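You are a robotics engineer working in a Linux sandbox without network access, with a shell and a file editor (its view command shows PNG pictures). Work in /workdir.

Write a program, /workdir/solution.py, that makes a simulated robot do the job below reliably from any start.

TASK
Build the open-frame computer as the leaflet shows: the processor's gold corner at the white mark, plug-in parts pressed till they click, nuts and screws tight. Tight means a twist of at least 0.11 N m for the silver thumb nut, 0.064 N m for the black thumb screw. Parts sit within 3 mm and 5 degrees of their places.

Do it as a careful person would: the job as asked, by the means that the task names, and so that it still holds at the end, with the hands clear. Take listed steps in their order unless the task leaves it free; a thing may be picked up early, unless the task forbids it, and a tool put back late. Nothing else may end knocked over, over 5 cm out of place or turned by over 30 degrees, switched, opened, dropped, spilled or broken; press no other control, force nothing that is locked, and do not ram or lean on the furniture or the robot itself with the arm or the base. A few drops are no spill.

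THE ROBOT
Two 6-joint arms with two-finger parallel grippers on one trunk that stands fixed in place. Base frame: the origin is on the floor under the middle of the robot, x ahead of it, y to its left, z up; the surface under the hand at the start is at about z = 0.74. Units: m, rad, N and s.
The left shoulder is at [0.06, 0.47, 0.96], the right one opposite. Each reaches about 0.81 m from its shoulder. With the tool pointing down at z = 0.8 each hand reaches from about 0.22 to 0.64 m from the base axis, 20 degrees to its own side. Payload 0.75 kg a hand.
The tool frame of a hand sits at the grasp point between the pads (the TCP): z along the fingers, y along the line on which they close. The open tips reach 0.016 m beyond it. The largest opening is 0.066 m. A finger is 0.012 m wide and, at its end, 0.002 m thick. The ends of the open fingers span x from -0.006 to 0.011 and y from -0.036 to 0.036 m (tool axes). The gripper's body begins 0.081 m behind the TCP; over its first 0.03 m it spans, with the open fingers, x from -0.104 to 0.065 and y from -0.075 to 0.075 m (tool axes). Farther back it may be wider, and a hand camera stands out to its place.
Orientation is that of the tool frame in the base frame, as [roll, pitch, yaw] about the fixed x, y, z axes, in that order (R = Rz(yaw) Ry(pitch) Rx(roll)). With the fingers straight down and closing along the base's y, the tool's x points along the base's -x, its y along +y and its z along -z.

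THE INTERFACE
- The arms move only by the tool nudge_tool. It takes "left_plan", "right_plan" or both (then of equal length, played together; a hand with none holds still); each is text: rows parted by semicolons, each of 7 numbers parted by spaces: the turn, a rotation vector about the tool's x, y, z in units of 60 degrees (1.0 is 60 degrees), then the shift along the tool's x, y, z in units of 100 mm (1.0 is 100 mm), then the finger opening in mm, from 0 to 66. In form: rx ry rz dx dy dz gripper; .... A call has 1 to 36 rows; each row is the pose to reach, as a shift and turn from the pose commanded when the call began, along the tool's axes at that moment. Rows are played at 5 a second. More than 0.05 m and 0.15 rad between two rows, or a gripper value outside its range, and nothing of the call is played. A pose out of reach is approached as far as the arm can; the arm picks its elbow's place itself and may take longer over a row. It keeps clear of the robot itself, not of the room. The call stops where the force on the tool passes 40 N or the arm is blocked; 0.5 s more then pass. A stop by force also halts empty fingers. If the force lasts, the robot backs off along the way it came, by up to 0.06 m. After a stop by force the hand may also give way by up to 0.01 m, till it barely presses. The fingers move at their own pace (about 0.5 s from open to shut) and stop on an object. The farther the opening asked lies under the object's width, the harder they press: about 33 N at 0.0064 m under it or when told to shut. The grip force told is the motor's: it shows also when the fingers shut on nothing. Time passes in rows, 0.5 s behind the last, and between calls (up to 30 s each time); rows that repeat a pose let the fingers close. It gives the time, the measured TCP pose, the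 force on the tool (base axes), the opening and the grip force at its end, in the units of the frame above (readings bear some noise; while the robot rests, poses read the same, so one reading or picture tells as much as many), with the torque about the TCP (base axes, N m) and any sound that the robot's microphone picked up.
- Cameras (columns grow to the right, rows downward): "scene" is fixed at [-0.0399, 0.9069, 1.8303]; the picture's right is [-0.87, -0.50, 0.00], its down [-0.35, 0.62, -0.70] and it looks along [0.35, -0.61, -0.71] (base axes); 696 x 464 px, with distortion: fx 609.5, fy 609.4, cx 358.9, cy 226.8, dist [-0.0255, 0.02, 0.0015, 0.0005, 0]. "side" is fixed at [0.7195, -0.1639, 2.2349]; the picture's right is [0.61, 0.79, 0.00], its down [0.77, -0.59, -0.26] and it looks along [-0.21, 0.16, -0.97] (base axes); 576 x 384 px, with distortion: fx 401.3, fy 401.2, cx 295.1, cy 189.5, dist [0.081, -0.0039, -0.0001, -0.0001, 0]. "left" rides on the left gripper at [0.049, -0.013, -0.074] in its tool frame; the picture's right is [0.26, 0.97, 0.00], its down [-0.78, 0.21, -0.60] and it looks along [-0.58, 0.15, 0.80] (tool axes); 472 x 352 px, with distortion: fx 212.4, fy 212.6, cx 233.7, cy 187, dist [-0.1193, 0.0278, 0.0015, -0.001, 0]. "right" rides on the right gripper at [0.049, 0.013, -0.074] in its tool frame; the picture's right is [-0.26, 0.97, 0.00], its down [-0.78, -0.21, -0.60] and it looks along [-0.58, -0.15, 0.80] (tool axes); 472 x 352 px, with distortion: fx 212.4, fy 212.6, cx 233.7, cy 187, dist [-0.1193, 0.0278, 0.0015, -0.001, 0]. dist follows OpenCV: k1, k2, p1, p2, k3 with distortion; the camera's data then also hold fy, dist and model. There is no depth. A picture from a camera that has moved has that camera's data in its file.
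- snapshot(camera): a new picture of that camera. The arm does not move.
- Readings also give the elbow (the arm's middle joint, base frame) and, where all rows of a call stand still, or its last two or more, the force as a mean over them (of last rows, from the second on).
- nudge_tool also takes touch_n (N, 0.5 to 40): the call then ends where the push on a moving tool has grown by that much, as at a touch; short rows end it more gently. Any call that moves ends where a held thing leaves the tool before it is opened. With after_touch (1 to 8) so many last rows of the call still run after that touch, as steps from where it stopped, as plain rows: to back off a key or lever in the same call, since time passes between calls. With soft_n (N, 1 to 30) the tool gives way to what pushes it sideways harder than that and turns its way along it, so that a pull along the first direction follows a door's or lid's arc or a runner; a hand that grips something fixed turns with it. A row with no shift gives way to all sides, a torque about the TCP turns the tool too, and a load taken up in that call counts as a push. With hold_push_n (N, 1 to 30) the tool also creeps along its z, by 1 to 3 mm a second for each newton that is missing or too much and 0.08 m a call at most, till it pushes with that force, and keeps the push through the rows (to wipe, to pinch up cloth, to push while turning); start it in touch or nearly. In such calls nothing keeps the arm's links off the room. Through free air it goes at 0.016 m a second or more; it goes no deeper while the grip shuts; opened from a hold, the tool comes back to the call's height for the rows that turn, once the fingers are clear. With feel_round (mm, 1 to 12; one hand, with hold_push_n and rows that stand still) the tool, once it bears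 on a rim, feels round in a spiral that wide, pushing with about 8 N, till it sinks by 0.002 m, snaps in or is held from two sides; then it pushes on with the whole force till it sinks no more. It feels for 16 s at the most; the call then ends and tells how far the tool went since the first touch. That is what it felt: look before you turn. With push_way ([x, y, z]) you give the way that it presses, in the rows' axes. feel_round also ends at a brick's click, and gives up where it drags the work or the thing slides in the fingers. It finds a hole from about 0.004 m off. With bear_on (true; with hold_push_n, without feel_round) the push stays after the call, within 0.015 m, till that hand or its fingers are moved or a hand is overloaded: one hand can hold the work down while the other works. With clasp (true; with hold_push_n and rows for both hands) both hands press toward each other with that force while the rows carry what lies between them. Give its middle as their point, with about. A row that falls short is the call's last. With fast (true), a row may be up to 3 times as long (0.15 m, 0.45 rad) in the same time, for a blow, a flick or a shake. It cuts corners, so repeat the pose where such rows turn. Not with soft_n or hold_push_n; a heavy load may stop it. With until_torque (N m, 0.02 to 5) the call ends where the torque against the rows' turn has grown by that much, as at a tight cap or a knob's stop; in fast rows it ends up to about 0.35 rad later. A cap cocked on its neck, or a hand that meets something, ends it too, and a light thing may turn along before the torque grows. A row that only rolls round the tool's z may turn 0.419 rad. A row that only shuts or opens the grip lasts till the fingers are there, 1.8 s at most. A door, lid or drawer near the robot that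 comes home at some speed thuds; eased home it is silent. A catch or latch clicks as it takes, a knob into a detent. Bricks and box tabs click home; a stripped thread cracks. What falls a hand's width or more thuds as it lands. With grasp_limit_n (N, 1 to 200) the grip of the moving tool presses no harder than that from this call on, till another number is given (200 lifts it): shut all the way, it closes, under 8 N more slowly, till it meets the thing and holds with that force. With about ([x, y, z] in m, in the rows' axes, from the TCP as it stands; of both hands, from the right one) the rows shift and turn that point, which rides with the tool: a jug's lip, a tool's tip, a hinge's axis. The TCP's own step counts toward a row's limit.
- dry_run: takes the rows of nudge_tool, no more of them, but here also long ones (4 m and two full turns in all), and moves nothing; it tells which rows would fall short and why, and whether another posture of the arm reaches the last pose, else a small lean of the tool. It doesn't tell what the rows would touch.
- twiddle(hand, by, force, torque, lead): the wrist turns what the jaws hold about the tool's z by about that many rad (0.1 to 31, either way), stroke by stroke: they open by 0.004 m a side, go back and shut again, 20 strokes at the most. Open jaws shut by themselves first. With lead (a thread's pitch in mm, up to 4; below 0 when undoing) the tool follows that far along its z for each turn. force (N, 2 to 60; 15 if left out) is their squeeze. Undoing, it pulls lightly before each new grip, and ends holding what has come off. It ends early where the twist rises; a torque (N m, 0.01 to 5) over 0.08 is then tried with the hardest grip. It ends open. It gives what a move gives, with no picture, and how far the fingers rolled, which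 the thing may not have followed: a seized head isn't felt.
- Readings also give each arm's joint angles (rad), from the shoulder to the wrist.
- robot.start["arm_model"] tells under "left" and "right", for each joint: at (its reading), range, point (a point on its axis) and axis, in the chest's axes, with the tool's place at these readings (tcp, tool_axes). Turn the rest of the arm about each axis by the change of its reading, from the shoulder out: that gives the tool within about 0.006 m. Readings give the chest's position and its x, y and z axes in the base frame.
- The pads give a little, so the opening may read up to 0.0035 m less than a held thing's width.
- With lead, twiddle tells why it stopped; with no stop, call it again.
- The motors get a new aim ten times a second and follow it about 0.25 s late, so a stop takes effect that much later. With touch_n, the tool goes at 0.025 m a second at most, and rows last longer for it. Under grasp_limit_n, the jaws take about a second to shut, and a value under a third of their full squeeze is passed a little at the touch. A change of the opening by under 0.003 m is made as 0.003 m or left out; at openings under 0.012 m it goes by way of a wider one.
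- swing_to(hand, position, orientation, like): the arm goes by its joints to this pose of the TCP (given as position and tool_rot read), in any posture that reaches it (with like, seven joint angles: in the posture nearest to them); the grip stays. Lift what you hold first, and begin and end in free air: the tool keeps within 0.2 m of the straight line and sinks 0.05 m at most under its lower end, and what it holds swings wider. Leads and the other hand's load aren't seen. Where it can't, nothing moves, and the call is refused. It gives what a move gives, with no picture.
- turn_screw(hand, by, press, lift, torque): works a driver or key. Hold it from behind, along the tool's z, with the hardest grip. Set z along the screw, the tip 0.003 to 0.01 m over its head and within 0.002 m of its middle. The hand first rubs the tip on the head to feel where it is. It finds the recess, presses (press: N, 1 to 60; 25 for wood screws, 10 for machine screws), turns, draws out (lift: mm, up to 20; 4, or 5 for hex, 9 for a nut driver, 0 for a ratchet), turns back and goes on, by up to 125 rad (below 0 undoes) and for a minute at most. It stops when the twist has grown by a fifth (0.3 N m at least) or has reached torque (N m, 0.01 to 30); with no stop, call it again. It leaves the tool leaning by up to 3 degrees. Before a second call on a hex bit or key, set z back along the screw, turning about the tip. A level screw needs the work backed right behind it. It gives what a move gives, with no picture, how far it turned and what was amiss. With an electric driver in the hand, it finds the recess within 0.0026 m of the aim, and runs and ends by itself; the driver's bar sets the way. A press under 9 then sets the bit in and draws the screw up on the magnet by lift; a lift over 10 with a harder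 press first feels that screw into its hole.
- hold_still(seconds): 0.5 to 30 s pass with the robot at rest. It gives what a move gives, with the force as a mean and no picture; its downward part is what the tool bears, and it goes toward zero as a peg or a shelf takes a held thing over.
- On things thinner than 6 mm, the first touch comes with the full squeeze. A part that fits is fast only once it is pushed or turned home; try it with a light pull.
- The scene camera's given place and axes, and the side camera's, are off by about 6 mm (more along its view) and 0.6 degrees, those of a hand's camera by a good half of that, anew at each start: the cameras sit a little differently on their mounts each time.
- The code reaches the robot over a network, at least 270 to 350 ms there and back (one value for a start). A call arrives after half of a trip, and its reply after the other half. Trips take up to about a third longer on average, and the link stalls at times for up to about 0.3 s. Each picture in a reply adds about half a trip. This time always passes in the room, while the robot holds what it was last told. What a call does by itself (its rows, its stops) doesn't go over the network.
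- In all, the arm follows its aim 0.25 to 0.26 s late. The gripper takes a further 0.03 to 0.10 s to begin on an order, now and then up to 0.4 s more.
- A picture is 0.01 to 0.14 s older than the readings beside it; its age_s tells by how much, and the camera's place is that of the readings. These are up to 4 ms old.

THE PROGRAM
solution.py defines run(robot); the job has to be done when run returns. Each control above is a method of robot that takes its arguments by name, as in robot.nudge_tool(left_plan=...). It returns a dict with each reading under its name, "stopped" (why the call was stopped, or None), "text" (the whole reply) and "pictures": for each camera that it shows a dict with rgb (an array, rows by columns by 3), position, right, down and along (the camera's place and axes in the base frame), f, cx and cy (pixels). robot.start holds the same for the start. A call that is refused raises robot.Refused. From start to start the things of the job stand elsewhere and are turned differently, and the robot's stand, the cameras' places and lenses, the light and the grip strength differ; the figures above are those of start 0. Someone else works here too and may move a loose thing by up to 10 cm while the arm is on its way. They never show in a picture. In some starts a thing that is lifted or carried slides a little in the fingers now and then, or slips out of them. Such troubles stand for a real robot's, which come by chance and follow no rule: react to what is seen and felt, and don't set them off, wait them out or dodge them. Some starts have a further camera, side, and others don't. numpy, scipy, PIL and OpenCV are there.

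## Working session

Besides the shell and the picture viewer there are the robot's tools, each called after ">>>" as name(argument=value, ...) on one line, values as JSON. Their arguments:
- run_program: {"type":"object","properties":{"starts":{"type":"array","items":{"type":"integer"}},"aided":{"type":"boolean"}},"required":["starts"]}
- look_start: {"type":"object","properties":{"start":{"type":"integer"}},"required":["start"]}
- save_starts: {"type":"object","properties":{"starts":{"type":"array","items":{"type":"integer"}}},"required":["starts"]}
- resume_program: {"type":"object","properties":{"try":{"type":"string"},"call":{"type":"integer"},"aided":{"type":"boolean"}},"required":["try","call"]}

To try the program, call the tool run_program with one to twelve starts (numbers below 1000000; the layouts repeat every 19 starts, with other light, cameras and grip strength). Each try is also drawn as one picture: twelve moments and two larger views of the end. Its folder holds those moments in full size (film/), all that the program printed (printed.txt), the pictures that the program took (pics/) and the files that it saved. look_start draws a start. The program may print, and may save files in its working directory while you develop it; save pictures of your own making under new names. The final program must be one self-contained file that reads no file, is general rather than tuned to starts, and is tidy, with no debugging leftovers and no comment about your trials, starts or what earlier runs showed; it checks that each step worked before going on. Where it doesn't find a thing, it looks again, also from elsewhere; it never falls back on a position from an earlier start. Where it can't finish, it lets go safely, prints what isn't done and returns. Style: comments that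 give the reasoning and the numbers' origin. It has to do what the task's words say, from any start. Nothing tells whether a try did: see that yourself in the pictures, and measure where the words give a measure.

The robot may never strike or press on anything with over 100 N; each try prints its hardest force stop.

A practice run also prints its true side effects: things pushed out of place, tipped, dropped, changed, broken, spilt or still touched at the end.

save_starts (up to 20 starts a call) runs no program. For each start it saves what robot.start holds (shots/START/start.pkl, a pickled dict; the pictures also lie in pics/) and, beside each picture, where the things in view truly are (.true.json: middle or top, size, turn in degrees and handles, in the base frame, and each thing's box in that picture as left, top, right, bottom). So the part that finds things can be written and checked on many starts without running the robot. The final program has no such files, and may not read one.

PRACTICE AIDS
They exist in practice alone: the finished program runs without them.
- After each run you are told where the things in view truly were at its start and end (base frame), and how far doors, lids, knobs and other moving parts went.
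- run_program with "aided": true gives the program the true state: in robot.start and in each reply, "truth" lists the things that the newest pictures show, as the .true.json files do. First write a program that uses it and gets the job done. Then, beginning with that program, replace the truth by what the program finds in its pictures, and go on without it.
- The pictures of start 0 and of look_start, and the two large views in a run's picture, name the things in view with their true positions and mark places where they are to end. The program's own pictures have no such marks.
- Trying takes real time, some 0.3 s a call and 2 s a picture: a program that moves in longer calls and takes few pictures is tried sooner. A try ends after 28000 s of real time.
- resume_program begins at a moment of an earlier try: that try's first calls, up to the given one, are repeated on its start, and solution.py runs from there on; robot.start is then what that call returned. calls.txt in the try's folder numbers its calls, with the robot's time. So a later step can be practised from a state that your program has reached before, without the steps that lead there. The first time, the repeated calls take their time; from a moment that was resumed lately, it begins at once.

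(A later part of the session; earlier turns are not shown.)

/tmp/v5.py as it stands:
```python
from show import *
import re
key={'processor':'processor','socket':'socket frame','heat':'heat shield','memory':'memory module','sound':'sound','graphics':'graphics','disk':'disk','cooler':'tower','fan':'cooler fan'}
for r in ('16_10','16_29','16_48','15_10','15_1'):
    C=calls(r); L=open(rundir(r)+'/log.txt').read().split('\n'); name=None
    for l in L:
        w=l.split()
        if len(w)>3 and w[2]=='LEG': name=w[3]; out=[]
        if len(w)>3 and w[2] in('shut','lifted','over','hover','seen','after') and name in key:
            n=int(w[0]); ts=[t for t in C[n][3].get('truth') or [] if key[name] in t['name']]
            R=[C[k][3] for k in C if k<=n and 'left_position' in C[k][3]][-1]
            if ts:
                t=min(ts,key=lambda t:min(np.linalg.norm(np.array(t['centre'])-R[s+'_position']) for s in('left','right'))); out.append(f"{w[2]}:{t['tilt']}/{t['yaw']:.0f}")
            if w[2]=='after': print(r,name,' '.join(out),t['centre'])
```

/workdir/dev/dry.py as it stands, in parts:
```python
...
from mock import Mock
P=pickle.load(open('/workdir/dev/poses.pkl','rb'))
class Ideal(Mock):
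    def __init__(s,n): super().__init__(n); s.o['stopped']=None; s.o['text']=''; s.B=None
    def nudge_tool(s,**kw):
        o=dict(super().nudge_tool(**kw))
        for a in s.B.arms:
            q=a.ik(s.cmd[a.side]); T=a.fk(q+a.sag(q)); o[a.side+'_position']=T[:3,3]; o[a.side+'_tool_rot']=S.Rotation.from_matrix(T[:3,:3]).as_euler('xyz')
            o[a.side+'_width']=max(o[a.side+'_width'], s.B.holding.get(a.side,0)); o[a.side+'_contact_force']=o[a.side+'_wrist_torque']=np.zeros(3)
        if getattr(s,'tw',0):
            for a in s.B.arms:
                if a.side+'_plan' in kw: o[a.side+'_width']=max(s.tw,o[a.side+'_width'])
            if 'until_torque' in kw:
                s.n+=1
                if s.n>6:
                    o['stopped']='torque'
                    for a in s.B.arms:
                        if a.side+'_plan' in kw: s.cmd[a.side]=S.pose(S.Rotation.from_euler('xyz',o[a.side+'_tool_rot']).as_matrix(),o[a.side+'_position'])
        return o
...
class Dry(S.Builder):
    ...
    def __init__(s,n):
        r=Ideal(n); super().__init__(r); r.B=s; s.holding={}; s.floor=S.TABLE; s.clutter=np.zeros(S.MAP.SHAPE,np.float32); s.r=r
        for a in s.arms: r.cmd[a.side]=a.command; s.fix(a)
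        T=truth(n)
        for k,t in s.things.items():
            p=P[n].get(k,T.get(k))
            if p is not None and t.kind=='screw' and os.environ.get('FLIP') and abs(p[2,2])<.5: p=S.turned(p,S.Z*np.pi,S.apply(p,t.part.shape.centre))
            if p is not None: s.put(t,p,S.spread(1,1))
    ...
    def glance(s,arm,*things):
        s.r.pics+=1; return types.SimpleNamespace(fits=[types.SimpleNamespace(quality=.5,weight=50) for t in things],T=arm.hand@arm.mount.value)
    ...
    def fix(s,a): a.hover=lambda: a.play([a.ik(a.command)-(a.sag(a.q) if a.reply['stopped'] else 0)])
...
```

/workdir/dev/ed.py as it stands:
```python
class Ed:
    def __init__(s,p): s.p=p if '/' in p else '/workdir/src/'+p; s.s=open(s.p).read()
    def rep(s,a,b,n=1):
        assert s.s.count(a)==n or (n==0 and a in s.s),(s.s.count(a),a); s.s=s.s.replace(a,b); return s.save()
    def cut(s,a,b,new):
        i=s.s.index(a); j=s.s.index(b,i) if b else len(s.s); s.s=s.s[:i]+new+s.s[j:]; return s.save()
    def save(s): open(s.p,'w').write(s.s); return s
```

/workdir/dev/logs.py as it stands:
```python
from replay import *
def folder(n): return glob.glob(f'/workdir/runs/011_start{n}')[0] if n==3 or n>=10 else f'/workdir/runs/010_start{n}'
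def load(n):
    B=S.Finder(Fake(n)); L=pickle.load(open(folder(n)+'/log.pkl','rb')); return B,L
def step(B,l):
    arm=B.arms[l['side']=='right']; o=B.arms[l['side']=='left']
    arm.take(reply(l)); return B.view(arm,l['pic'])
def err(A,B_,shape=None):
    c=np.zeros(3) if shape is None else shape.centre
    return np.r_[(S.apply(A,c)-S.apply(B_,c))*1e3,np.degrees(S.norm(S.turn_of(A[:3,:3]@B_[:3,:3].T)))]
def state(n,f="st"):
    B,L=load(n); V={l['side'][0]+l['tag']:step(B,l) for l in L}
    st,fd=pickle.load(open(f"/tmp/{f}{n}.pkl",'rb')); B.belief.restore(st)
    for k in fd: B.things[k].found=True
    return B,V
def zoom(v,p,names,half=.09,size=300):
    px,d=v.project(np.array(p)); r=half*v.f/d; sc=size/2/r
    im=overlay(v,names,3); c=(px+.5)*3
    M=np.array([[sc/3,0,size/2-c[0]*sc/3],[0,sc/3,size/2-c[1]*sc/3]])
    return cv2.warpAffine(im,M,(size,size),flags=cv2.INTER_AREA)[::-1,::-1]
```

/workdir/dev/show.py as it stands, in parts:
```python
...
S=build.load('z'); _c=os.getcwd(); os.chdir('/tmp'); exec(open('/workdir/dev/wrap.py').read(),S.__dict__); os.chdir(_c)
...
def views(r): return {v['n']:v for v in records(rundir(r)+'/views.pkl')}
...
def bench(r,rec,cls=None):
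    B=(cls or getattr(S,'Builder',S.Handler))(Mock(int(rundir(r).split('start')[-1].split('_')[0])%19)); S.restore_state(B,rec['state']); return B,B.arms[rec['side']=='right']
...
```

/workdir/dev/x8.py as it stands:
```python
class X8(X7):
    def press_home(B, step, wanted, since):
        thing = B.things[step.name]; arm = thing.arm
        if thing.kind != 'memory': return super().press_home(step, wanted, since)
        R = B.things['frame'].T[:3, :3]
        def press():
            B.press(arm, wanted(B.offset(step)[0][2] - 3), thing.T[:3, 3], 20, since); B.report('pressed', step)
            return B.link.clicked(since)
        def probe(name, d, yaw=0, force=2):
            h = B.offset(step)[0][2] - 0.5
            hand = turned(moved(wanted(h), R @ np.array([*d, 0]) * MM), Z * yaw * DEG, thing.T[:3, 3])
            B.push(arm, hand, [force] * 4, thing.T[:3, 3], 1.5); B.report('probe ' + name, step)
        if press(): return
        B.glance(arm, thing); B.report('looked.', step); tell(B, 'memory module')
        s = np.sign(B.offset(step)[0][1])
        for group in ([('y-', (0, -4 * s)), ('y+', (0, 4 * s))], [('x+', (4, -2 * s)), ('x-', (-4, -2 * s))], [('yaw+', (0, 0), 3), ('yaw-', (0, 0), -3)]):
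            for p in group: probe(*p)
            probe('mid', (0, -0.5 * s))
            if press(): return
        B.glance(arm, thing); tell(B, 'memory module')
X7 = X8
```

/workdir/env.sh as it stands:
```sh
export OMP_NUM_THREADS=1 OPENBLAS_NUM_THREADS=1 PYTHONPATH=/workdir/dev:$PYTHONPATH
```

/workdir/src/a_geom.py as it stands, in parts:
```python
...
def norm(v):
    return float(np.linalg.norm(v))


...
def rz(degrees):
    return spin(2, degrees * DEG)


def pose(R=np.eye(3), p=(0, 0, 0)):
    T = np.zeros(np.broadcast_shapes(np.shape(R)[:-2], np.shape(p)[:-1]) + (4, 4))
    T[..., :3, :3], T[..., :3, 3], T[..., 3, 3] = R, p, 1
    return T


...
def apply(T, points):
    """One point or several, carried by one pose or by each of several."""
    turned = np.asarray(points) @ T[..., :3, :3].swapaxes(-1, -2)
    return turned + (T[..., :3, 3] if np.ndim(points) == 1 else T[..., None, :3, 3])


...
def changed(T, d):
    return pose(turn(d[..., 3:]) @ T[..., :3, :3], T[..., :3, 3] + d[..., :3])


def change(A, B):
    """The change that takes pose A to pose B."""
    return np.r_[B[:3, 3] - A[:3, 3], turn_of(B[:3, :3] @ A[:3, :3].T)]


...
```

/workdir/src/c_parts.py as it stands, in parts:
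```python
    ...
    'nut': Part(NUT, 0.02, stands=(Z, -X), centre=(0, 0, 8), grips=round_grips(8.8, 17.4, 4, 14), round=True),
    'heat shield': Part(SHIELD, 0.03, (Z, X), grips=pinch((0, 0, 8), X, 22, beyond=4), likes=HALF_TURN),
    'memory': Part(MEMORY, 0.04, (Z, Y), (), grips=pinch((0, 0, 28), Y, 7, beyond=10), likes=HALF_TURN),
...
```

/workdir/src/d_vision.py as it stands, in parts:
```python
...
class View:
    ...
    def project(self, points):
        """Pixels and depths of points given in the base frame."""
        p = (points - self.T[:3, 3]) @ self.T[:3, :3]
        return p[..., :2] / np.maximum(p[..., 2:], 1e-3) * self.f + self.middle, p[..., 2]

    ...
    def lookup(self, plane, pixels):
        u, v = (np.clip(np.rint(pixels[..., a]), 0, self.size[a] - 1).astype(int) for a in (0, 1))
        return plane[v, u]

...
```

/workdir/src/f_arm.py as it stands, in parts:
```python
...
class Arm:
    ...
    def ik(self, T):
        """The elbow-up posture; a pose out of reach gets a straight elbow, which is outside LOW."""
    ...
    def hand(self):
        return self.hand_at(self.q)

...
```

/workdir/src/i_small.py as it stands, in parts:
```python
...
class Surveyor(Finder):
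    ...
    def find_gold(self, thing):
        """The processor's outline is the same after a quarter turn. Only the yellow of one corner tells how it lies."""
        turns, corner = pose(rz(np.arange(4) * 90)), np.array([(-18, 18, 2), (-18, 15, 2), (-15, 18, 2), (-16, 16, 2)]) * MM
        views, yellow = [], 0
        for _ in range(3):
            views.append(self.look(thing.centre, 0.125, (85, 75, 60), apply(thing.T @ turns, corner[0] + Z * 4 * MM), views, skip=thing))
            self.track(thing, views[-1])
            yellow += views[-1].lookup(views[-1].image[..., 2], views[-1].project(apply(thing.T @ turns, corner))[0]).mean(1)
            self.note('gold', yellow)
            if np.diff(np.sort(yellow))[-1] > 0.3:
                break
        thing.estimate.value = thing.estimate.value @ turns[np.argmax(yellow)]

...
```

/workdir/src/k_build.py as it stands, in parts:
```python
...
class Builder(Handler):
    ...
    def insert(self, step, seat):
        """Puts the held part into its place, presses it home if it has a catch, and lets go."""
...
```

```bash
cd /workdir; . ./env.sh; python3 - <<'EOF'
import sys; sys.path.insert(0,'/workdir/dev')
from ed import Ed
e=Ed('/workdir/dev/dry.py')
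e.rep("s.o['text']=''; s.B=None","s.o['text']=''; s.B=None; s.bias={'left':np.zeros(6),'right':np.zeros(6)}")
e.rep("q=a.ik(s.cmd[a.side]);","q=a.ik(S.changed(s.cmd[a.side],s.bias[a.side]));")
e.rep("""if a.side+'_plan' in kw: s.cmd[a.side]=S.pose(S.Rotation.from_euler('xyz',o[a.side+'_tool_rot']).as_matrix(),o[a.side+'_position'])""",
"""if a.side+'_plan' in kw:
                            aim=S.changed(s.cmd[a.side],s.bias[a.side]); s.cmd[a.side]=S.pose(S.Rotation.from_euler('xyz',o[a.side+'_tool_rot']).as_matrix(),o[a.side+'_position']); s.bias[a.side]=S.change(s.cmd[a.side],aim)""")
e.rep("r.cmd[a.side]=a.command; s.fix(a)","r.cmd[a.side]=a.command")
EOF
timeout 200 python3 -u dev/dry.py 5 all 2>&1 | cut -c1-120 | tail -40; ls /tmp/v5.py
```

```text
== layout 5
   0 LEG processor left 2.83 True [-0.02 -0.49 -0.87] [-0.   -0.5  -0.87] [ 0.35 -0.11  0.76] [0. 0. 1.] True
  cpu 0.8 processor
   40 LEG socket frame right 1.48 True [ 0.01  0.   -1.  ] [ 0.  0. -1.] [ 0.35 -0.11  0.76] [0. 0. 1.] True
  cpu 1.0 socket frame
   80 LEG nut 1 right 2.32 True [-0.04  0.61 -0.79] [ 0.69 -0.4  -0.61] [ 0.35 -0.16  0.78] [0. 0. 1.] True
   139 twist right [-0. -0. -1.] [-0.01  0.   -0.01] [0.81 0.52 1.75 0.   0.87 1.6 ]
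  cpu 1.5 nut 1
   252 LEG nut 2 right 0.99 True [-0.13 -0.03 -0.99] [-0.06  0.11 -0.99] [ 0.35 -0.07  0.78] [0. 0. 1.] True
   299 twist right [ 0. -0. -1.] [ 0.   -0.01 -0.01] [ 0.94  0.7   1.41 -0.    1.03  1.72]
  cpu 2.3 nut 2
   412 LEG heat shield left 16.85 True [-0.04 -0.71 -0.71] [-0.   -0.71 -0.71] [ 0.41 -0.11  0.76] [0. 0. 1.] True
  cpu 21.5 heat shield
   450 LEG memory 1 left 0.99 True [-0.13  0.01 -0.99] [ 0.13 -0.   -0.99] [ 0.36 -0.02  0.76] [-0. -0.  1.] True
  cpu 0.5 memory 1
   491 LEG memory 2 left 1.17 True [-0.13  0.01 -0.99] [ 0.13 -0.   -0.99] [0.36 0.   0.76] [-0. -0.  1.] True
  cpu 0.7 memory 2
   535 LEG cooler left 12.78 False [ 0.35  0.74 -0.58] [-0.01  0.13 -0.99] [0.44 0.41 0.86] [ 0.  0. -1.] True
   574 LEG cooler left 8.53 False [-0.03  0.38 -0.92] [-0.77 -0.51 -0.38] [0.34 0.45 0.79] [0. 1. 0.] True
   614 LEG cooler left 2.57 True [ 0.32  0.21 -0.92] [-0.   -0.92 -0.38] [ 0.35 -0.11  0.77] [0. 0. 1.] True
  cpu 8.6 cooler
   659 LEG fan left 1.3 True [-0.03 -0.5  -0.87] [-0.   -0.5  -0.87] [ 0.32 -0.11  0.83] [0. 0. 1.] True
  cpu 0.7 fan
   704 LEG sound card right 0.58 True [-0.01  0.14 -0.99] [ 0.    0.13 -0.99] [ 0.51 -0.15  0.76] [0. 0. 1.] True
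  cpu 0.4 sound card
   741 LEG graphics card right 18.5 False [ 0.46 -0.37 -0.81] [-0.05  0.04 -1.  ] [ 0.56 -0.35  0.82] [ 0. -1.  0.] Fals
   787 LEG graphics card right 1.27 True [ 0.53  0.68 -0.5 ] [ 0.    0.5  -0.87] [ 0.44 -0.12  0.76] [0. 0. 1.] True
  cpu 2.9 graphics card
   836 LEG screw 1 right 9.45 True [-0.13 -0.34 -0.93] [-0.08  0.99  0.13] [ 0.45 -0.23  0.86] [ 0. -0.  1.] True
   895 twist right [-0. -0. -1.] [-0.   -0.01 -0.01] [ 0.55  0.44  1.52 -0.    1.18 -1.29]
  cpu 26.8 screw 1
   1006 LEG screw 2 right 3.26 True [ 0.03  0.13 -0.99] [ 0.26  0.96 -0.13] [ 0.52 -0.23  0.86] [ 0. -0.  1.] True
   1059 twist right [-0. -0. -1.] [ 0.   -0.01 -0.  ] [ 0.48  0.63  1.2  -0.    1.31 -1.09]
  cpu 1.3 screw 2
   1171 LEG disk left 0.91 True [ 0.26 -0.01 -0.97] [ 0.26 -0.   -0.97] [0.47 0.05 0.75] [0. 0. 1.] True
  cpu 0.5 disk
sim 1207 calls 406 pics 202
/tmp/v5.py
```

```bash
cd /workdir; . ./env.sh; sed -i "s/grips=pinch((0, 0, 8), X, 22, beyond=4), likes=HALF_TURN/grips=pinch((0, 0, 3.5), X, 22, beyond=0), likes=HALF_TURN/" src/c_parts.py; cat > /tmp/v5.py <<'EOF'
import sys; sys.path.insert(0,'/workdir/dev')
from show import *
for r in ('22_100','22_102','22_95','22_111'):
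    V=views(r); k=0
    for n in sorted(V):
        if n>140: break
        B,arm=bench(r,V[n]); th=B.things['processor']
        if not th.found or th.arm: continue
        cam=(arm.hand@arm.mount.value)
        if np.linalg.norm(cam[:3,3]-th.centre)>.2: continue
        B.link.robot.snapshot=lambda camera:{'pictures':{camera:V[n]['pic']}}
        v=B.glance(arm,th)
        turns, corner = S.pose(S.rz(np.arange(4) * 90)), np.array([(-18, 18, 2), (-18, 15, 2), (-15, 18, 2), (-16, 16, 2)]) * .001
        print(r,n,round(v.fits[0].quality,2),v.lookup(v.image[..., 2], v.project(S.apply(th.T @ turns, corner))[0]).mean(1).round(2)); k+=1
        if k>4: break
EOF
cd dev; timeout 250 python3 /tmp/v5.py
```

```text
22_100 34 0.5 [1.59 0.26 0.26 0.21]
22_100 36 0.53 [1.6  0.18 0.21 0.27]
22_100 38 0.52 [1.71 0.16 0.25 0.32]
22_100 67 0.62 [1.31 0.15 0.36 0.28]
22_100 68 0.58 [1.65 0.27 0.4  0.4 ]
22_102 25 0.63 [1.57 0.34 0.26 0.19]
22_102 27 0.56 [1.61 0.37 0.34 0.15]
22_102 29 0.56 [1.62 0.4  0.38 0.16]
22_102 61 0.67 [1.71 0.23 0.24 0.25]
22_102 79 0.58 [1.35 0.98 1.04 0.32]
22_95 27 0.64 [1.71 0.37 0.41 0.25]
22_95 29 0.54 [1.97 0.43 0.37 0.21]
22_95 32 0.51 [1.96 0.51 0.38 0.24]
22_95 58 0.55 [1.63 0.33 0.38 0.3 ]
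22_95 74 0.52 [1.38 1.15 1.05 0.34]
22_111 25 0.59 [1.68 0.42 0.36 0.25]
22_111 27 0.55 [1.77 0.46 0.42 0.23]
22_111 29 0.57 [1.74 0.47 0.39 0.25]
22_111 35 0.38 [1.32 0.17 0.08 0.15]
22_111 37 0.17 [0.08 0.08 0.25 0.04]
```

```bash
cd /workdir; . ./env.sh; sed -i 's/np.diff(np.sort(yellow))\[-1\] > 0.3:/np.diff(np.sort(yellow))[-1] > 0.5:  # Gold reads 1.3 or more, the board 0.5 at most./' src/i_small.py; python3 - <<'EOF'
import json
json.dump({'cap':300, **{str(s):'memory' for s in (114,115,116,117,118,119,120)}, '121':'processor memory','122':'processor memory', '123':'processor memory','124':'processor memory','113':'processor socket nut'},open('/workdir/dev/skip.json','w'))
EOF
python3 dev/build.py dev/wrap.py dev/x7.py dev/x8.py
```

```text
NO ATTR reshape 598
2740 lines
```

>>> run_program(starts=[113,114,115,116,117,118,119,120,121,122,123,124], aided=true)

```text
start 113: the program ran to its end; ended at 840 s after 295 calls; force stops 0; side effects: none; picture: runs/023_start113/film.png
truly, at the start (base frame, m): processor middle [0.247, 0.425, 0.756], turned -90.0 degrees; red socket frame middle [0.317, -0.204, 0.757], turned -91.0 degrees; cooler fan middle [0.372, 0.42, 0.792], turned -90.0 degrees; silver thumb nut middle [0.236, -0.12, 0.749], turned 3.0 degrees; silver thumb nut middle [0.239, -0.177, 0.753], turned 43.0 degrees; gold heat shield middle [0.307, 0.425, 0.752], turned -90.0 degrees; memory module middle [0.312, 0.33, 0.765], turned -90.0 degrees; memory module middle [0.312, 0.282, 0.765], turned -90.0 degrees; tower cooler middle [0.537, 0.453, 0.781], turned 0.0 degrees; sound card middle [0.393, -0.279, 0.8], turned -91.0 degrees; graphics card middle [0.472, -0.252, 0.8], turned -91.0 degrees; black thumb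 screw middle [0.221, -0.256, 0.753], turned -168.0 degrees; black thumb screw middle [0.221, -0.301, 0.753], turned -167.0 degrees; purple system disk middle [0.462, 0.295, 0.796], turned -90.0 degrees; open computer frame middle [0.357, 0.06, 0.801], turned -90.0 degrees; memory holder middle [0.362, 0.37, 0.754], turned -90.0 degrees
truly, at the end (base frame, m): processor middle [0.305, 0.038, 0.763], turned -90.0 degrees; red socket frame middle [0.305, 0.038, 0.767], turned 90.0 degrees; cooler fan middle [0.372, 0.42, 0.792], turned -90.0 degrees; silver thumb nut middle [0.241, -0.109, 0.749], turned -2.0 degrees; silver thumb nut middle [0.305, -0.006, 0.777], turned -91.0 degrees; gold heat shield middle [0.307, 0.425, 0.752], turned -90.0 degrees; memory module middle [0.312, 0.33, 0.765], turned -90.0 degrees; memory module middle [0.312, 0.282, 0.765], turned -90.0 degrees; tower cooler middle [0.537, 0.453, 0.781], turned 0.0 degrees; sound card middle [0.394, -0.27, 0.8], turned -94.0 degrees; graphics card middle [0.473, -0.247, 0.8], turned -94.0 degrees; black thumb screw middle [0.224, -0.244, 0.753], turned -78.0 degrees; black thumb screw middle [0.222, -0.289, 0.753], turned -77.0 degrees; purple system disk middle [0.462, 0.295, 0.796], turned -90.0 degrees; memory holder middle [0.362, 0.37, 0.754], turned -90.0 degrees; blue jack plug middle [0.467, -0.523, 0.747], turned 94.0 degrees
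failed: ['nut 2']

start 114: the program ran to its end; ended at 376 s after 139 calls; force stops 0; side effects: none; picture: runs/023_start114/film.png
truly, at the start (base frame, m): processor middle [0.284, 0.387, 0.756], turned -90.0 degrees; red socket frame middle [0.362, -0.255, 0.757], turned -90.0 degrees; cooler fan middle [0.409, 0.383, 0.792], turned -90.0 degrees; silver thumb nut middle [0.289, -0.178, 0.749], turned -22.0 degrees; silver thumb nut middle [0.303, -0.228, 0.753], turned 112.0 degrees; gold heat shield middle [0.344, 0.387, 0.752], turned -90.0 degrees; memory module middle [0.349, 0.292, 0.765], turned -90.0 degrees; memory module middle [0.35, 0.244, 0.765], turned -90.0 degrees; tower cooler middle [0.71, 0.345, 0.776], turned 101.0 degrees; sound card middle [0.439, -0.328, 0.8], turned -90.0 degrees; graphics card middle [0.606, -0.264, 0.762], turned -96.0 degrees; black thumb screw middle [0.263, -0.358, 0.753], turned 54.0 degrees; black thumb screw middle [0.312, -0.406, 0.753], turned 115.0 degrees; purple system disk middle [0.499, 0.258, 0.796], turned -90.0 degrees; card holder middle [0.412, -0.3, 0.761], turned -90.0 degrees; open computer frame middle [0.407, 0.01, 0.801], turned -90.0 degrees
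truly, at the end (base frame, m): processor middle [0.284, 0.387, 0.756], turned -90.0 degrees; red socket frame middle [0.362, -0.255, 0.757], turned -90.0 degrees; cooler fan middle [0.409, 0.383, 0.792], turned -90.0 degrees; silver thumb nut middle [0.289, -0.178, 0.749], turned -22.0 degrees; silver thumb nut middle [0.303, -0.228, 0.753], turned 112.0 degrees; gold heat shield middle [0.344, 0.387, 0.752], turned -90.0 degrees; memory module middle [0.36, 0.08, 0.78], turned 90.0 degrees; memory module middle [0.36, 0.107, 0.78], turned 90.0 degrees; tower cooler middle [0.71, 0.345, 0.776], turned 101.0 degrees; sound card middle [0.439, -0.328, 0.8], turned -90.0 degrees; graphics card middle [0.606, -0.264, 0.762], turned -96.0 degrees; black thumb screw middle [0.263, -0.358, 0.753], turned 54.0 degrees; black thumb screw middle [0.312, -0.406, 0.753], turned 115.0 degrees; purple system disk middle [0.499, 0.258, 0.796], turned -90.0 degrees; memory holder middle [0.399, 0.333, 0.754], turned -90.0 degrees; card holder middle [0.412, -0.3, 0.761], turned -90.0 degrees
failed: []

start 115: the program ran to its end; ended at 540 s after 216 calls; force stops 0; side effects: none; picture: runs/023_start115/film.png
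truly, at the start (base frame, m): processor middle [0.3, 0.277, 0.756], turned -88.0 degrees; red socket frame middle [0.372, -0.366, 0.757], turned -95.0 degrees; cooler fan middle [0.425, 0.277, 0.792], turned -88.0 degrees; silver thumb nut middle [0.32, -0.307, 0.753], turned 43.0 degrees; silver thumb nut middle [0.273, -0.358, 0.753], turned -89.0 degrees; gold heat shield middle [0.36, 0.279, 0.752], turned -88.0 degrees; memory module middle [0.368, 0.184, 0.765], turned -88.0 degrees; memory module middle [0.37, 0.137, 0.765], turned -88.0 degrees; tower cooler middle [0.601, 0.292, 0.776], turned 79.0 degrees; sound card middle [0.443, -0.445, 0.8], turned -95.0 degrees; graphics card middle [0.508, -0.294, 0.778], turned 173.0 degrees; black thumb screw middle [0.301, -0.435, 0.759], turned -95.0 degrees; black thumb screw middle [0.27, -0.479, 0.753], turned 62.0 degrees; purple system disk middle [0.52, 0.155, 0.796], turned -88.0 degrees; open computer frame middle [0.407, -0.09, 0.801], turned -90.0 degrees; card holder middle [0.418, -0.415, 0.761], turned -95.0 degrees
truly, at the end (base frame, m): processor middle [0.299, 0.279, 0.756], turned -88.0 degrees; red socket frame middle [0.372, -0.366, 0.757], turned -95.0 degrees; cooler fan middle [0.424, 0.277, 0.792], turned -88.0 degrees; silver thumb nut middle [0.32, -0.307, 0.753], turned 43.0 degrees; silver thumb nut middle [0.273, -0.358, 0.753], turned -89.0 degrees; gold heat shield middle [0.359, 0.28, 0.752], turned -88.0 degrees; memory module middle [0.36, -0.019, 0.779], turned 90.0 degrees; memory module middle [0.369, 0.138, 0.773], turned -88.0 degrees; tower cooler middle [0.601, 0.292, 0.776], turned 79.0 degrees; sound card middle [0.443, -0.445, 0.8], turned -95.0 degrees; graphics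 card middle [0.508, -0.294, 0.778], turned 173.0 degrees; black thumb screw middle [0.301, -0.435, 0.759], turned -95.0 degrees; black thumb screw middle [0.27, -0.479, 0.753], turned 62.0 degrees; purple system disk middle [0.518, 0.155, 0.796], turned -88.0 degrees; card holder middle [0.418, -0.415, 0.761], turned -95.0 degrees; yellow jack plug middle [0.517, 0.468, 0.747], turned -114.0 degrees
memory 2: the memory does not sit in its place; trying again
failed: ['memory 2']

start 116: the program ran to its end; ended at 517 s after 205 calls; force stops 0; side effects: none; picture: runs/023_start116/film.png
truly, at the start (base frame, m): processor middle [0.297, 0.325, 0.756], turned -90.0 degrees; red socket frame middle [0.362, -0.305, 0.757], turned -90.0 degrees; cooler fan middle [0.593, 0.296, 0.786], turned -94.0 degrees; silver thumb nut middle [0.286, -0.243, 0.753], turned -34.0 degrees; silver thumb nut middle [0.292, -0.315, 0.753], turned -90.0 degrees; gold heat shield middle [0.357, 0.325, 0.752], turned -90.0 degrees; memory module middle [0.362, 0.23, 0.765], turned -90.0 degrees; memory module middle [0.362, 0.182, 0.765], turned -90.0 degrees; tower cooler middle [0.512, 0.32, 0.807], turned -90.0 degrees; sound card middle [0.439, -0.378, 0.8], turned -90.0 degrees; graphics card middle [0.57, -0.351, 0.764], turned 171.0 degrees; black thumb screw middle [0.271, -0.373, 0.753], turned -146.0 degrees; black thumb screw middle [0.255, -0.415, 0.747], turned -68.0 degrees; purple system disk middle [0.512, 0.195, 0.796], turned -90.0 degrees; open computer frame middle [0.407, -0.04, 0.801], turned -90.0 degrees; card holder middle [0.412, -0.35, 0.761], turned -90.0 degrees
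truly, at the end (base frame, m): processor middle [0.297, 0.326, 0.756], turned -90.0 degrees; red socket frame middle [0.362, -0.305, 0.757], turned -90.0 degrees; cooler fan middle [0.593, 0.296, 0.786], turned -94.0 degrees; silver thumb nut middle [0.286, -0.243, 0.753], turned -34.0 degrees; silver thumb nut middle [0.292, -0.315, 0.753], turned -90.0 degrees; gold heat shield middle [0.357, 0.326, 0.752], turned -90.0 degrees; memory module middle [0.36, 0.031, 0.779], turned 90.0 degrees; memory module middle [0.36, 0.056, 0.78], turned -90.0 degrees; tower cooler middle [0.512, 0.32, 0.807], turned -90.0 degrees; sound card middle [0.439, -0.378, 0.8], turned -90.0 degrees; graphics card middle [0.57, -0.351, 0.764], turned 171.0 degrees; black thumb screw middle [0.271, -0.373, 0.753], turned -146.0 degrees; black thumb screw middle [0.255, -0.415, 0.747], turned -68.0 degrees; purple system disk middle [0.512, 0.195, 0.796], turned -90.0 degrees; card holder middle [0.412, -0.35, 0.761], turned -90.0 degrees; green jack plug middle [0.517, 0.448, 0.747], turned -101.0 degrees
failed: []

start 117: the program ran to its end; ended at 751 s after 323 calls; force stops 0; side effects: none; picture: runs/023_start117/film.png
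truly, at the start (base frame, m): processor middle [0.297, 0.425, 0.756], turned -90.0 degrees; red socket frame middle [0.362, -0.205, 0.757], turned -90.0 degrees; cooler fan middle [0.422, 0.42, 0.792], turned -90.0 degrees; silver thumb nut middle [0.271, -0.159, 0.753], turned -69.0 degrees; silver thumb nut middle [0.299, -0.207, 0.753], turned 61.0 degrees; gold heat shield middle [0.357, 0.425, 0.752], turned -90.0 degrees; memory module middle [0.362, 0.33, 0.765], turned -90.0 degrees; memory module middle [0.362, 0.282, 0.765], turned -90.0 degrees; tower cooler middle [0.563, 0.471, 0.778], turned -27.0 degrees; sound card middle [0.439, -0.278, 0.8], turned -90.0 degrees; graphics card middle [0.592, -0.281, 0.763], turned 112.0 degrees; black thumb screw middle [0.31, -0.247, 0.753], turned -43.0 degrees; black thumb screw middle [0.297, -0.332, 0.759], turned -90.0 degrees; purple system disk middle [0.512, 0.295, 0.796], turned -90.0 degrees; card holder middle [0.412, -0.25, 0.761], turned -90.0 degrees; open computer frame middle [0.407, 0.06, 0.801], turned -90.0 degrees
truly, at the end (base frame, m): processor middle [0.297, 0.425, 0.756], turned -90.0 degrees; red socket frame middle [0.362, -0.205, 0.757], turned -90.0 degrees; cooler fan middle [0.422, 0.42, 0.792], turned -90.0 degrees; silver thumb nut middle [0.271, -0.159, 0.753], turned -69.0 degrees; silver thumb nut middle [0.299, -0.207, 0.753], turned 61.0 degrees; gold heat shield middle [0.357, 0.425, 0.752], turned -90.0 degrees; memory module middle [0.362, 0.111, 0.764], turned 90.0 degrees; memory module middle [0.359, 0.282, 0.773], turned -90.0 degrees; tower cooler middle [0.563, 0.471, 0.778], turned -27.0 degrees; sound card middle [0.439, -0.278, 0.8], turned -90.0 degrees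; graphics card middle [0.592, -0.281, 0.763], turned 112.0 degrees; black thumb screw middle [0.31, -0.247, 0.753], turned -43.0 degrees; black thumb screw middle [0.297, -0.332, 0.759], turned -90.0 degrees; purple system disk middle [0.512, 0.295, 0.796], turned -90.0 degrees; memory holder middle [0.412, 0.37, 0.754], turned -90.0 degrees; blue jack plug middle [0.517, -0.523, 0.747], turned 94.0 degrees
memory 1: the memory does not go in; trying again
memory 2: the memory does not go in; trying again
failed: ['memory 1', 'memory 2']

start 118: the program ran to its end; ended at 595 s after 245 calls; force stops 0; side effects: none; picture: runs/023_start118/film.png
truly, at the start (base frame, m): processor middle [0.297, 0.375, 0.756], turned -90.0 degrees; red socket frame middle [0.362, -0.255, 0.757], turned -90.0 degrees; cooler fan middle [0.422, 0.37, 0.792], turned -90.0 degrees; silver thumb nut middle [0.267, -0.209, 0.753], turned -107.0 degrees; silver thumb nut middle [0.253, -0.286, 0.748], turned -5.0 degrees; gold heat shield middle [0.357, 0.375, 0.752], turned -90.0 degrees; memory module middle [0.362, 0.28, 0.765], turned -90.0 degrees; memory module middle [0.362, 0.232, 0.765], turned -90.0 degrees; tower cooler middle [0.554, 0.398, 0.781], turned -105.0 degrees; sound card middle [0.439, -0.328, 0.8], turned -90.0 degrees; graphics card middle [0.594, -0.293, 0.763], turned -134.0 degrees; black thumb screw middle [0.222, -0.322, 0.747], turned 136.0 degrees; black thumb screw middle [0.248, -0.4, 0.747], turned 149.0 degrees; purple system disk middle [0.512, 0.245, 0.796], turned -90.0 degrees; open computer frame middle [0.407, 0.01, 0.801], turned -90.0 degrees; card holder middle [0.412, -0.3, 0.761], turned -90.0 degrees
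truly, at the end (base frame, m): processor middle [0.297, 0.377, 0.756], turned -90.0 degrees; red socket frame middle [0.362, -0.255, 0.757], turned -90.0 degrees; cooler fan middle [0.422, 0.372, 0.792], turned -90.0 degrees; silver thumb nut middle [0.267, -0.209, 0.753], turned -107.0 degrees; silver thumb nut middle [0.253, -0.286, 0.748], turned -5.0 degrees; gold heat shield middle [0.357, 0.377, 0.752], turned -90.0 degrees; memory module middle [0.36, 0.081, 0.779], turned 90.0 degrees; memory module middle [0.358, 0.233, 0.776], turned -90.0 degrees; tower cooler middle [0.555, 0.398, 0.781], turned -105.0 degrees; sound card middle [0.439, -0.328, 0.8], turned -90.0 degrees; graphics card middle [0.594, -0.293, 0.763], turned -134.0 degrees; black thumb screw middle [0.222, -0.322, 0.747], turned 136.0 degrees; black thumb screw middle [0.248, -0.4, 0.747], turned 149.0 degrees; purple system disk middle [0.511, 0.246, 0.796], turned -90.0 degrees; memory holder middle [0.412, 0.322, 0.754], turned -90.0 degrees; card holder middle [0.412, -0.3, 0.761], turned -90.0 degrees
memory 2: the memory does not go in; trying again
failed: ['memory 2']

start 119: the program ran to its end; ended at 862 s after 344 calls; force stops 0; side effects: none; picture: runs/023_start119/film.png
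truly, at the start (base frame, m): processor middle [0.275, 0.284, 0.756], turned -93.0 degrees; red socket frame middle [0.376, -0.359, 0.757], turned -87.0 degrees; cooler fan middle [0.4, 0.273, 0.792], turned -93.0 degrees; silver thumb nut middle [0.281, -0.28, 0.749], turned 4.0 degrees; silver thumb nut middle [0.307, -0.372, 0.753], turned -87.0 degrees; gold heat shield middle [0.335, 0.281, 0.752], turned -93.0 degrees; memory module middle [0.336, 0.186, 0.765], turned -93.0 degrees; memory module middle [0.334, 0.138, 0.765], turned -93.0 degrees; tower cooler middle [0.539, 0.321, 0.781], turned 146.0 degrees; sound card middle [0.457, -0.428, 0.8], turned -87.0 degrees; graphics card middle [0.657, -0.459, 0.758], turned -74.0 degrees; black thumb screw middle [0.253, -0.434, 0.747], turned -90.0 degrees; black thumb screw middle [0.285, -0.479, 0.753], turned -13.0 degrees; purple system disk middle [0.484, 0.144, 0.796], turned -93.0 degrees; open computer frame middle [0.407, -0.09, 0.801], turned -90.0 degrees; memory holder middle [0.388, 0.223, 0.754], turned -93.0 degrees
truly, at the end (base frame, m): processor middle [0.275, 0.285, 0.756], turned -93.0 degrees; red socket frame middle [0.376, -0.359, 0.757], turned -87.0 degrees; cooler fan middle [0.4, 0.274, 0.792], turned -93.0 degrees; silver thumb nut middle [0.281, -0.28, 0.749], turned 4.0 degrees; silver thumb nut middle [0.307, -0.372, 0.753], turned -87.0 degrees; gold heat shield middle [0.335, 0.282, 0.752], turned -93.0 degrees; memory module middle [0.359, 0.036, 0.76], turned -90.0 degrees; memory module middle [0.36, 0.004, 0.785], turned 89.0 degrees; tower cooler middle [0.539, 0.321, 0.781], turned 146.0 degrees; sound card middle [0.457, -0.428, 0.8], turned -87.0 degrees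; graphics card middle [0.657, -0.459, 0.758], turned -74.0 degrees; black thumb screw middle [0.253, -0.434, 0.747], turned -90.0 degrees; black thumb screw middle [0.285, -0.479, 0.753], turned -13.0 degrees; purple system disk middle [0.483, 0.144, 0.796], turned -93.0 degrees; card holder middle [0.428, -0.402, 0.761], turned -87.0 degrees; yellow jack plug middle [0.517, 0.468, 0.747], turned -114.0 degrees
memory 1: the memory does not sit in its place; trying again
memory 2: the memory does not go in; trying again
failed: ['memory 1', 'memory 2']

start 120: the program ran to its end; ended at 629 s after 257 calls; force stops 0; side effects: none; picture: runs/023_start120/film.png
truly, at the start (base frame, m): processor middle [0.297, 0.375, 0.756], turned -90.0 degrees; red socket frame middle [0.362, -0.255, 0.757], turned -90.0 degrees; cooler fan middle [0.602, 0.378, 0.786], turned -129.0 degrees; silver thumb nut middle [0.27, -0.186, 0.753], turned 32.0 degrees; silver thumb nut middle [0.311, -0.266, 0.753], turned -96.0 degrees; gold heat shield middle [0.357, 0.375, 0.752], turned -90.0 degrees; memory module middle [0.362, 0.28, 0.765], turned -90.0 degrees; memory module middle [0.362, 0.232, 0.765], turned -90.0 degrees; tower cooler middle [0.512, 0.37, 0.807], turned -90.0 degrees; sound card middle [0.439, -0.328, 0.8], turned -90.0 degrees; graphics card middle [0.558, -0.295, 0.765], turned 168.0 degrees; black thumb screw middle [0.305, -0.298, 0.753], turned 13.0 degrees; black thumb screw middle [0.273, -0.342, 0.753], turned 166.0 degrees; purple system disk middle [0.512, 0.245, 0.796], turned -90.0 degrees; card holder middle [0.412, -0.3, 0.761], turned -90.0 degrees; open computer frame middle [0.407, 0.01, 0.801], turned -90.0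 degrees
truly, at the end (base frame, m): processor middle [0.297, 0.375, 0.756], turned -90.0 degrees; red socket frame middle [0.362, -0.255, 0.757], turned -90.0 degrees; cooler fan middle [0.602, 0.378, 0.786], turned -129.0 degrees; silver thumb nut middle [0.27, -0.186, 0.753], turned 32.0 degrees; silver thumb nut middle [0.311, -0.266, 0.753], turned -96.0 degrees; gold heat shield middle [0.357, 0.375, 0.752], turned -90.0 degrees; memory module middle [0.36, 0.08, 0.78], turned -90.0 degrees; memory module middle [0.364, 0.231, 0.777], turned -89.0 degrees; tower cooler middle [0.512, 0.37, 0.807], turned -90.0 degrees; sound card middle [0.439, -0.328, 0.8], turned -90.0 degrees; graphics card middle [0.558, -0.295, 0.765], turned 168.0 degrees; black thumb screw middle [0.305, -0.298, 0.753], turned 13.0 degrees; black thumb screw middle [0.273, -0.342, 0.753], turned 166.0 degrees; purple system disk middle [0.512, 0.245, 0.796], turned -90.0 degrees; memory holder middle [0.412, 0.32, 0.754], turned -90.0 degrees; card holder middle [0.412, -0.3, 0.761], turned -90.0 degrees
memory 2: the memory does not go in; trying again
failed: ['memory 2']

start 121: the program ran to its end; ended at 417 s after 171 calls; force stops 0; side effects: none; picture: runs/023_start121/film.png
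truly, at the start (base frame, m): processor middle [0.279, 0.37, 0.756], turned -86.0 degrees; red socket frame middle [0.362, -0.255, 0.757], turned -90.0 degrees; cooler fan middle [0.404, 0.373, 0.792], turned -86.0 degrees; silver thumb nut middle [0.292, -0.215, 0.753], turned -90.0 degrees; silver thumb nut middle [0.251, -0.272, 0.749], turned -92.0 degrees; gold heat shield middle [0.339, 0.374, 0.752], turned -86.0 degrees; memory module middle [0.35, 0.279, 0.765], turned -86.0 degrees; memory module middle [0.353, 0.231, 0.765], turned -86.0 degrees; tower cooler middle [0.58, 0.405, 0.78], turned -147.0 degrees; sound card middle [0.44, -0.328, 0.8], turned -90.0 degrees; graphics card middle [0.563, -0.226, 0.789], turned 43.0 degrees; black thumb screw middle [0.27, -0.312, 0.753], turned 58.0 degrees; black thumb screw middle [0.264, -0.398, 0.753], turned 3.0 degrees; purple system disk middle [0.502, 0.254, 0.796], turned -86.0 degrees; card holder middle [0.412, -0.3, 0.761], turned -90.0 degrees; open computer frame middle [0.407, 0.01, 0.801], turned -90.0 degrees
truly, at the end (base frame, m): processor middle [0.355, -0.012, 0.763], turned -90.0 degrees; red socket frame middle [0.362, -0.255, 0.757], turned -90.0 degrees; cooler fan middle [0.404, 0.373, 0.792], turned -86.0 degrees; silver thumb nut middle [0.292, -0.215, 0.753], turned -90.0 degrees; silver thumb nut middle [0.251, -0.272, 0.749], turned -92.0 degrees; gold heat shield middle [0.339, 0.374, 0.752], turned -86.0 degrees; memory module middle [0.36, 0.08, 0.779], turned -90.0 degrees; memory module middle [0.36, 0.106, 0.779], turned -90.0 degrees; tower cooler middle [0.58, 0.405, 0.78], turned -147.0 degrees; sound card middle [0.44, -0.328, 0.8], turned -90.0 degrees; graphics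 card middle [0.563, -0.226, 0.789], turned 43.0 degrees; black thumb screw middle [0.27, -0.312, 0.753], turned 58.0 degrees; black thumb screw middle [0.264, -0.398, 0.753], turned 3.0 degrees; purple system disk middle [0.502, 0.254, 0.796], turned -86.0 degrees; memory holder middle [0.397, 0.323, 0.754], turned -86.0 degrees; card holder middle [0.412, -0.3, 0.761], turned -90.0 degrees
processor: something is in the way of the hand; trying again
failed: []

start 122: the program ran to its end; ended at 825 s after 376 calls; force stops 0; side effects: none; picture: runs/023_start122/film.png
truly, at the start (base frame, m): processor middle [0.297, 0.375, 0.756], turned -90.0 degrees; red socket frame middle [0.362, -0.255, 0.757], turned -90.0 degrees; cooler fan middle [0.597, 0.358, 0.786], turned 72.0 degrees; silver thumb nut middle [0.25, -0.241, 0.749], turned -92.0 degrees; silver thumb nut middle [0.278, -0.295, 0.753], turned -95.0 degrees; gold heat shield middle [0.357, 0.375, 0.752], turned -90.0 degrees; memory module middle [0.362, 0.28, 0.765], turned -90.0 degrees; memory module middle [0.362, 0.232, 0.765], turned -90.0 degrees; tower cooler middle [0.512, 0.37, 0.807], turned -90.0 degrees; sound card middle [0.439, -0.328, 0.8], turned -90.0 degrees; graphics card middle [0.594, -0.317, 0.762], turned -72.0 degrees; black thumb screw middle [0.26, -0.341, 0.753], turned 43.0 degrees; black thumb screw middle [0.262, -0.408, 0.753], turned -50.0 degrees; purple system disk middle [0.512, 0.245, 0.796], turned -90.0 degrees; open computer frame middle [0.407, 0.01, 0.801], turned -90.0 degrees; card holder middle [0.412, -0.3, 0.761], turned -90.0 degrees
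truly, at the end (base frame, m): processor middle [0.355, -0.012, 0.763], turned -90.0 degrees; red socket frame middle [0.362, -0.255, 0.757], turned -90.0 degrees; cooler fan middle [0.597, 0.358, 0.786], turned 72.0 degrees; silver thumb nut middle [0.25, -0.241, 0.749], turned -92.0 degrees; silver thumb nut middle [0.278, -0.295, 0.753], turned -95.0 degrees; gold heat shield middle [0.357, 0.375, 0.752], turned -90.0 degrees; memory module middle [0.361, 0.131, 0.762], turned -90.0 degrees; memory module middle [0.36, 0.105, 0.78], turned -90.0 degrees; tower cooler middle [0.512, 0.37, 0.807], turned -90.0 degrees; sound card middle [0.439, -0.328, 0.8], turned -90.0 degrees; graphics card middle [0.594, -0.317, 0.762], turned -72.0 degrees; black thumb screw middle [0.26, -0.341, 0.753], turned 43.0 degrees; black thumb screw middle [0.262, -0.408, 0.753], turned -50.0 degrees; purple system disk middle [0.512, 0.245, 0.796], turned -90.0 degrees; memory holder middle [0.412, 0.32, 0.754], turned -90.0 degrees; card holder middle [0.412, -0.3, 0.761], turned -90.0 degrees
processor: stopped in row 4 (left hand): the held thing left the tool; the commanded pose is now the measured one; trying again
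processor: the fingers do not hold the part; trying again
processor: stopped in row 2 (left hand): the held thing left the tool; the commanded pose is now the measured one; trying again
processor: a straight move is out of reach; trying again
memory 1: the memory does not sit in its place; trying again
memory 1: no way to take the memory to its place; trying again
memory 1: no way to take the memory to its place; trying again
memory 1: no way to take the memory to its place; trying again
failed: ['memory 1']

start 123: the program ran to its end; ended at 617 s after 278 calls; force stops 0; side effects: none; picture: runs/023_start123/film.png
truly, at the start (base frame, m): processor middle [0.295, 0.385, 0.756], turned -91.0 degrees; red socket frame middle [0.362, -0.255, 0.757], turned -90.0 degrees; cooler fan middle [0.42, 0.377, 0.792], turned -91.0 degrees; silver thumb nut middle [0.243, -0.197, 0.749], turned -87.0 degrees; silver thumb nut middle [0.294, -0.281, 0.753], turned 134.0 degrees; gold heat shield middle [0.355, 0.384, 0.752], turned -91.0 degrees; memory module middle [0.358, 0.289, 0.765], turned -91.0 degrees; memory module middle [0.357, 0.241, 0.765], turned -91.0 degrees; tower cooler middle [0.6, 0.349, 0.78], turned -24.0 degrees; sound card middle [0.439, -0.328, 0.8], turned -90.0 degrees; graphics card middle [0.572, -0.27, 0.764], turned 19.0 degrees; black thumb screw middle [0.269, -0.331, 0.753], turned 61.0 degrees; black thumb screw middle [0.328, -0.4, 0.753], turned 13.0 degrees; purple system disk middle [0.508, 0.251, 0.796], turned -91.0 degrees; open computer frame middle [0.407, 0.01, 0.801], turned -90.0 degrees; card holder middle [0.412, -0.3, 0.761], turned -90.0 degrees
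truly, at the end (base frame, m): processor middle [0.354, -0.012, 0.763], turned -90.0 degrees; red socket frame middle [0.362, -0.255, 0.757], turned -90.0 degrees; cooler fan middle [0.42, 0.379, 0.792], turned -92.0 degrees; silver thumb nut middle [0.243, -0.197, 0.749], turned -87.0 degrees; silver thumb nut middle [0.294, -0.281, 0.753], turned 134.0 degrees; gold heat shield middle [0.356, 0.385, 0.752], turned -92.0 degrees; memory module middle [0.36, 0.291, 0.773], turned -92.0 degrees; memory module middle [0.36, 0.105, 0.779], turned -90.0 degrees; tower cooler middle [0.601, 0.349, 0.78], turned -25.0 degrees; sound card middle [0.439, -0.328, 0.8], turned -90.0 degrees; graphics card middle [0.572, -0.27, 0.764], turned 19.0 degrees; black thumb screw middle [0.269, -0.331, 0.753], turned 61.0 degrees; black thumb screw middle [0.328, -0.4, 0.753], turned 13.0 degrees; purple system disk middle [0.507, 0.252, 0.796], turned -91.0 degrees; memory holder middle [0.409, 0.329, 0.754], turned -92.0 degrees; card holder middle [0.412, -0.3, 0.761], turned -90.0 degrees
processor: stopped in row 4 (left hand): the held thing left the tool; the commanded pose is now the measured one; trying again
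failed: ['memory 1']

start 124: the program ran to its end; ended at 401 s after 165 calls; force stops 0; side effects: none; picture: runs/023_start124/film.png
truly, at the start (base frame, m): processor middle [0.297, 0.375, 0.756], turned -90.0 degrees; red socket frame middle [0.362, -0.255, 0.757], turned -90.0 degrees; cooler fan middle [0.6, 0.421, 0.786], turned 121.0 degrees; silver thumb nut middle [0.309, -0.215, 0.753], turned -172.0 degrees; silver thumb nut middle [0.25, -0.281, 0.749], turned -86.0 degrees; gold heat shield middle [0.357, 0.375, 0.752], turned -90.0 degrees; memory module middle [0.362, 0.28, 0.765], turned -90.0 degrees; memory module middle [0.362, 0.232, 0.765], turned -90.0 degrees; tower cooler middle [0.512, 0.37, 0.807], turned -90.0 degrees; sound card middle [0.439, -0.328, 0.8], turned -90.0 degrees; graphics card middle [0.517, -0.299, 0.8], turned -90.0 degrees; black thumb screw middle [0.297, -0.33, 0.759], turned -90.0 degrees; black thumb screw middle [0.27, -0.363, 0.753], turned 65.0 degrees; purple system disk middle [0.512, 0.245, 0.796], turned -90.0 degrees; open computer frame middle [0.407, 0.01, 0.801], turned -90.0 degrees; card holder middle [0.412, -0.3, 0.761], turned -90.0 degrees
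truly, at the end (base frame, m): processor middle [0.355, -0.012, 0.763], turned -90.0 degrees; red socket frame middle [0.362, -0.255, 0.757], turned -90.0 degrees; cooler fan middle [0.6, 0.421, 0.786], turned 121.0 degrees; silver thumb nut middle [0.309, -0.215, 0.753], turned -172.0 degrees; silver thumb nut middle [0.25, -0.281, 0.749], turned -86.0 degrees; gold heat shield middle [0.357, 0.376, 0.752], turned -90.0 degrees; memory module middle [0.36, 0.081, 0.779], turned 90.0 degrees; memory module middle [0.36, 0.106, 0.779], turned -90.0 degrees; tower cooler middle [0.513, 0.371, 0.807], turned -90.0 degrees; sound card middle [0.439, -0.328, 0.8], turned -90.0 degrees; graphics card middle [0.517, -0.299, 0.8], turned -90.0 degrees; black thumb screw middle [0.297, -0.33, 0.759], turned -90.0 degrees; black thumb screw middle [0.27, -0.363, 0.753], turned 65.0 degrees; purple system disk middle [0.512, 0.246, 0.796], turned -90.0 degrees; memory holder middle [0.412, 0.321, 0.754], turned -90.0 degrees; card holder middle [0.412, -0.3, 0.761], turned -90.0 degrees
failed: []
```

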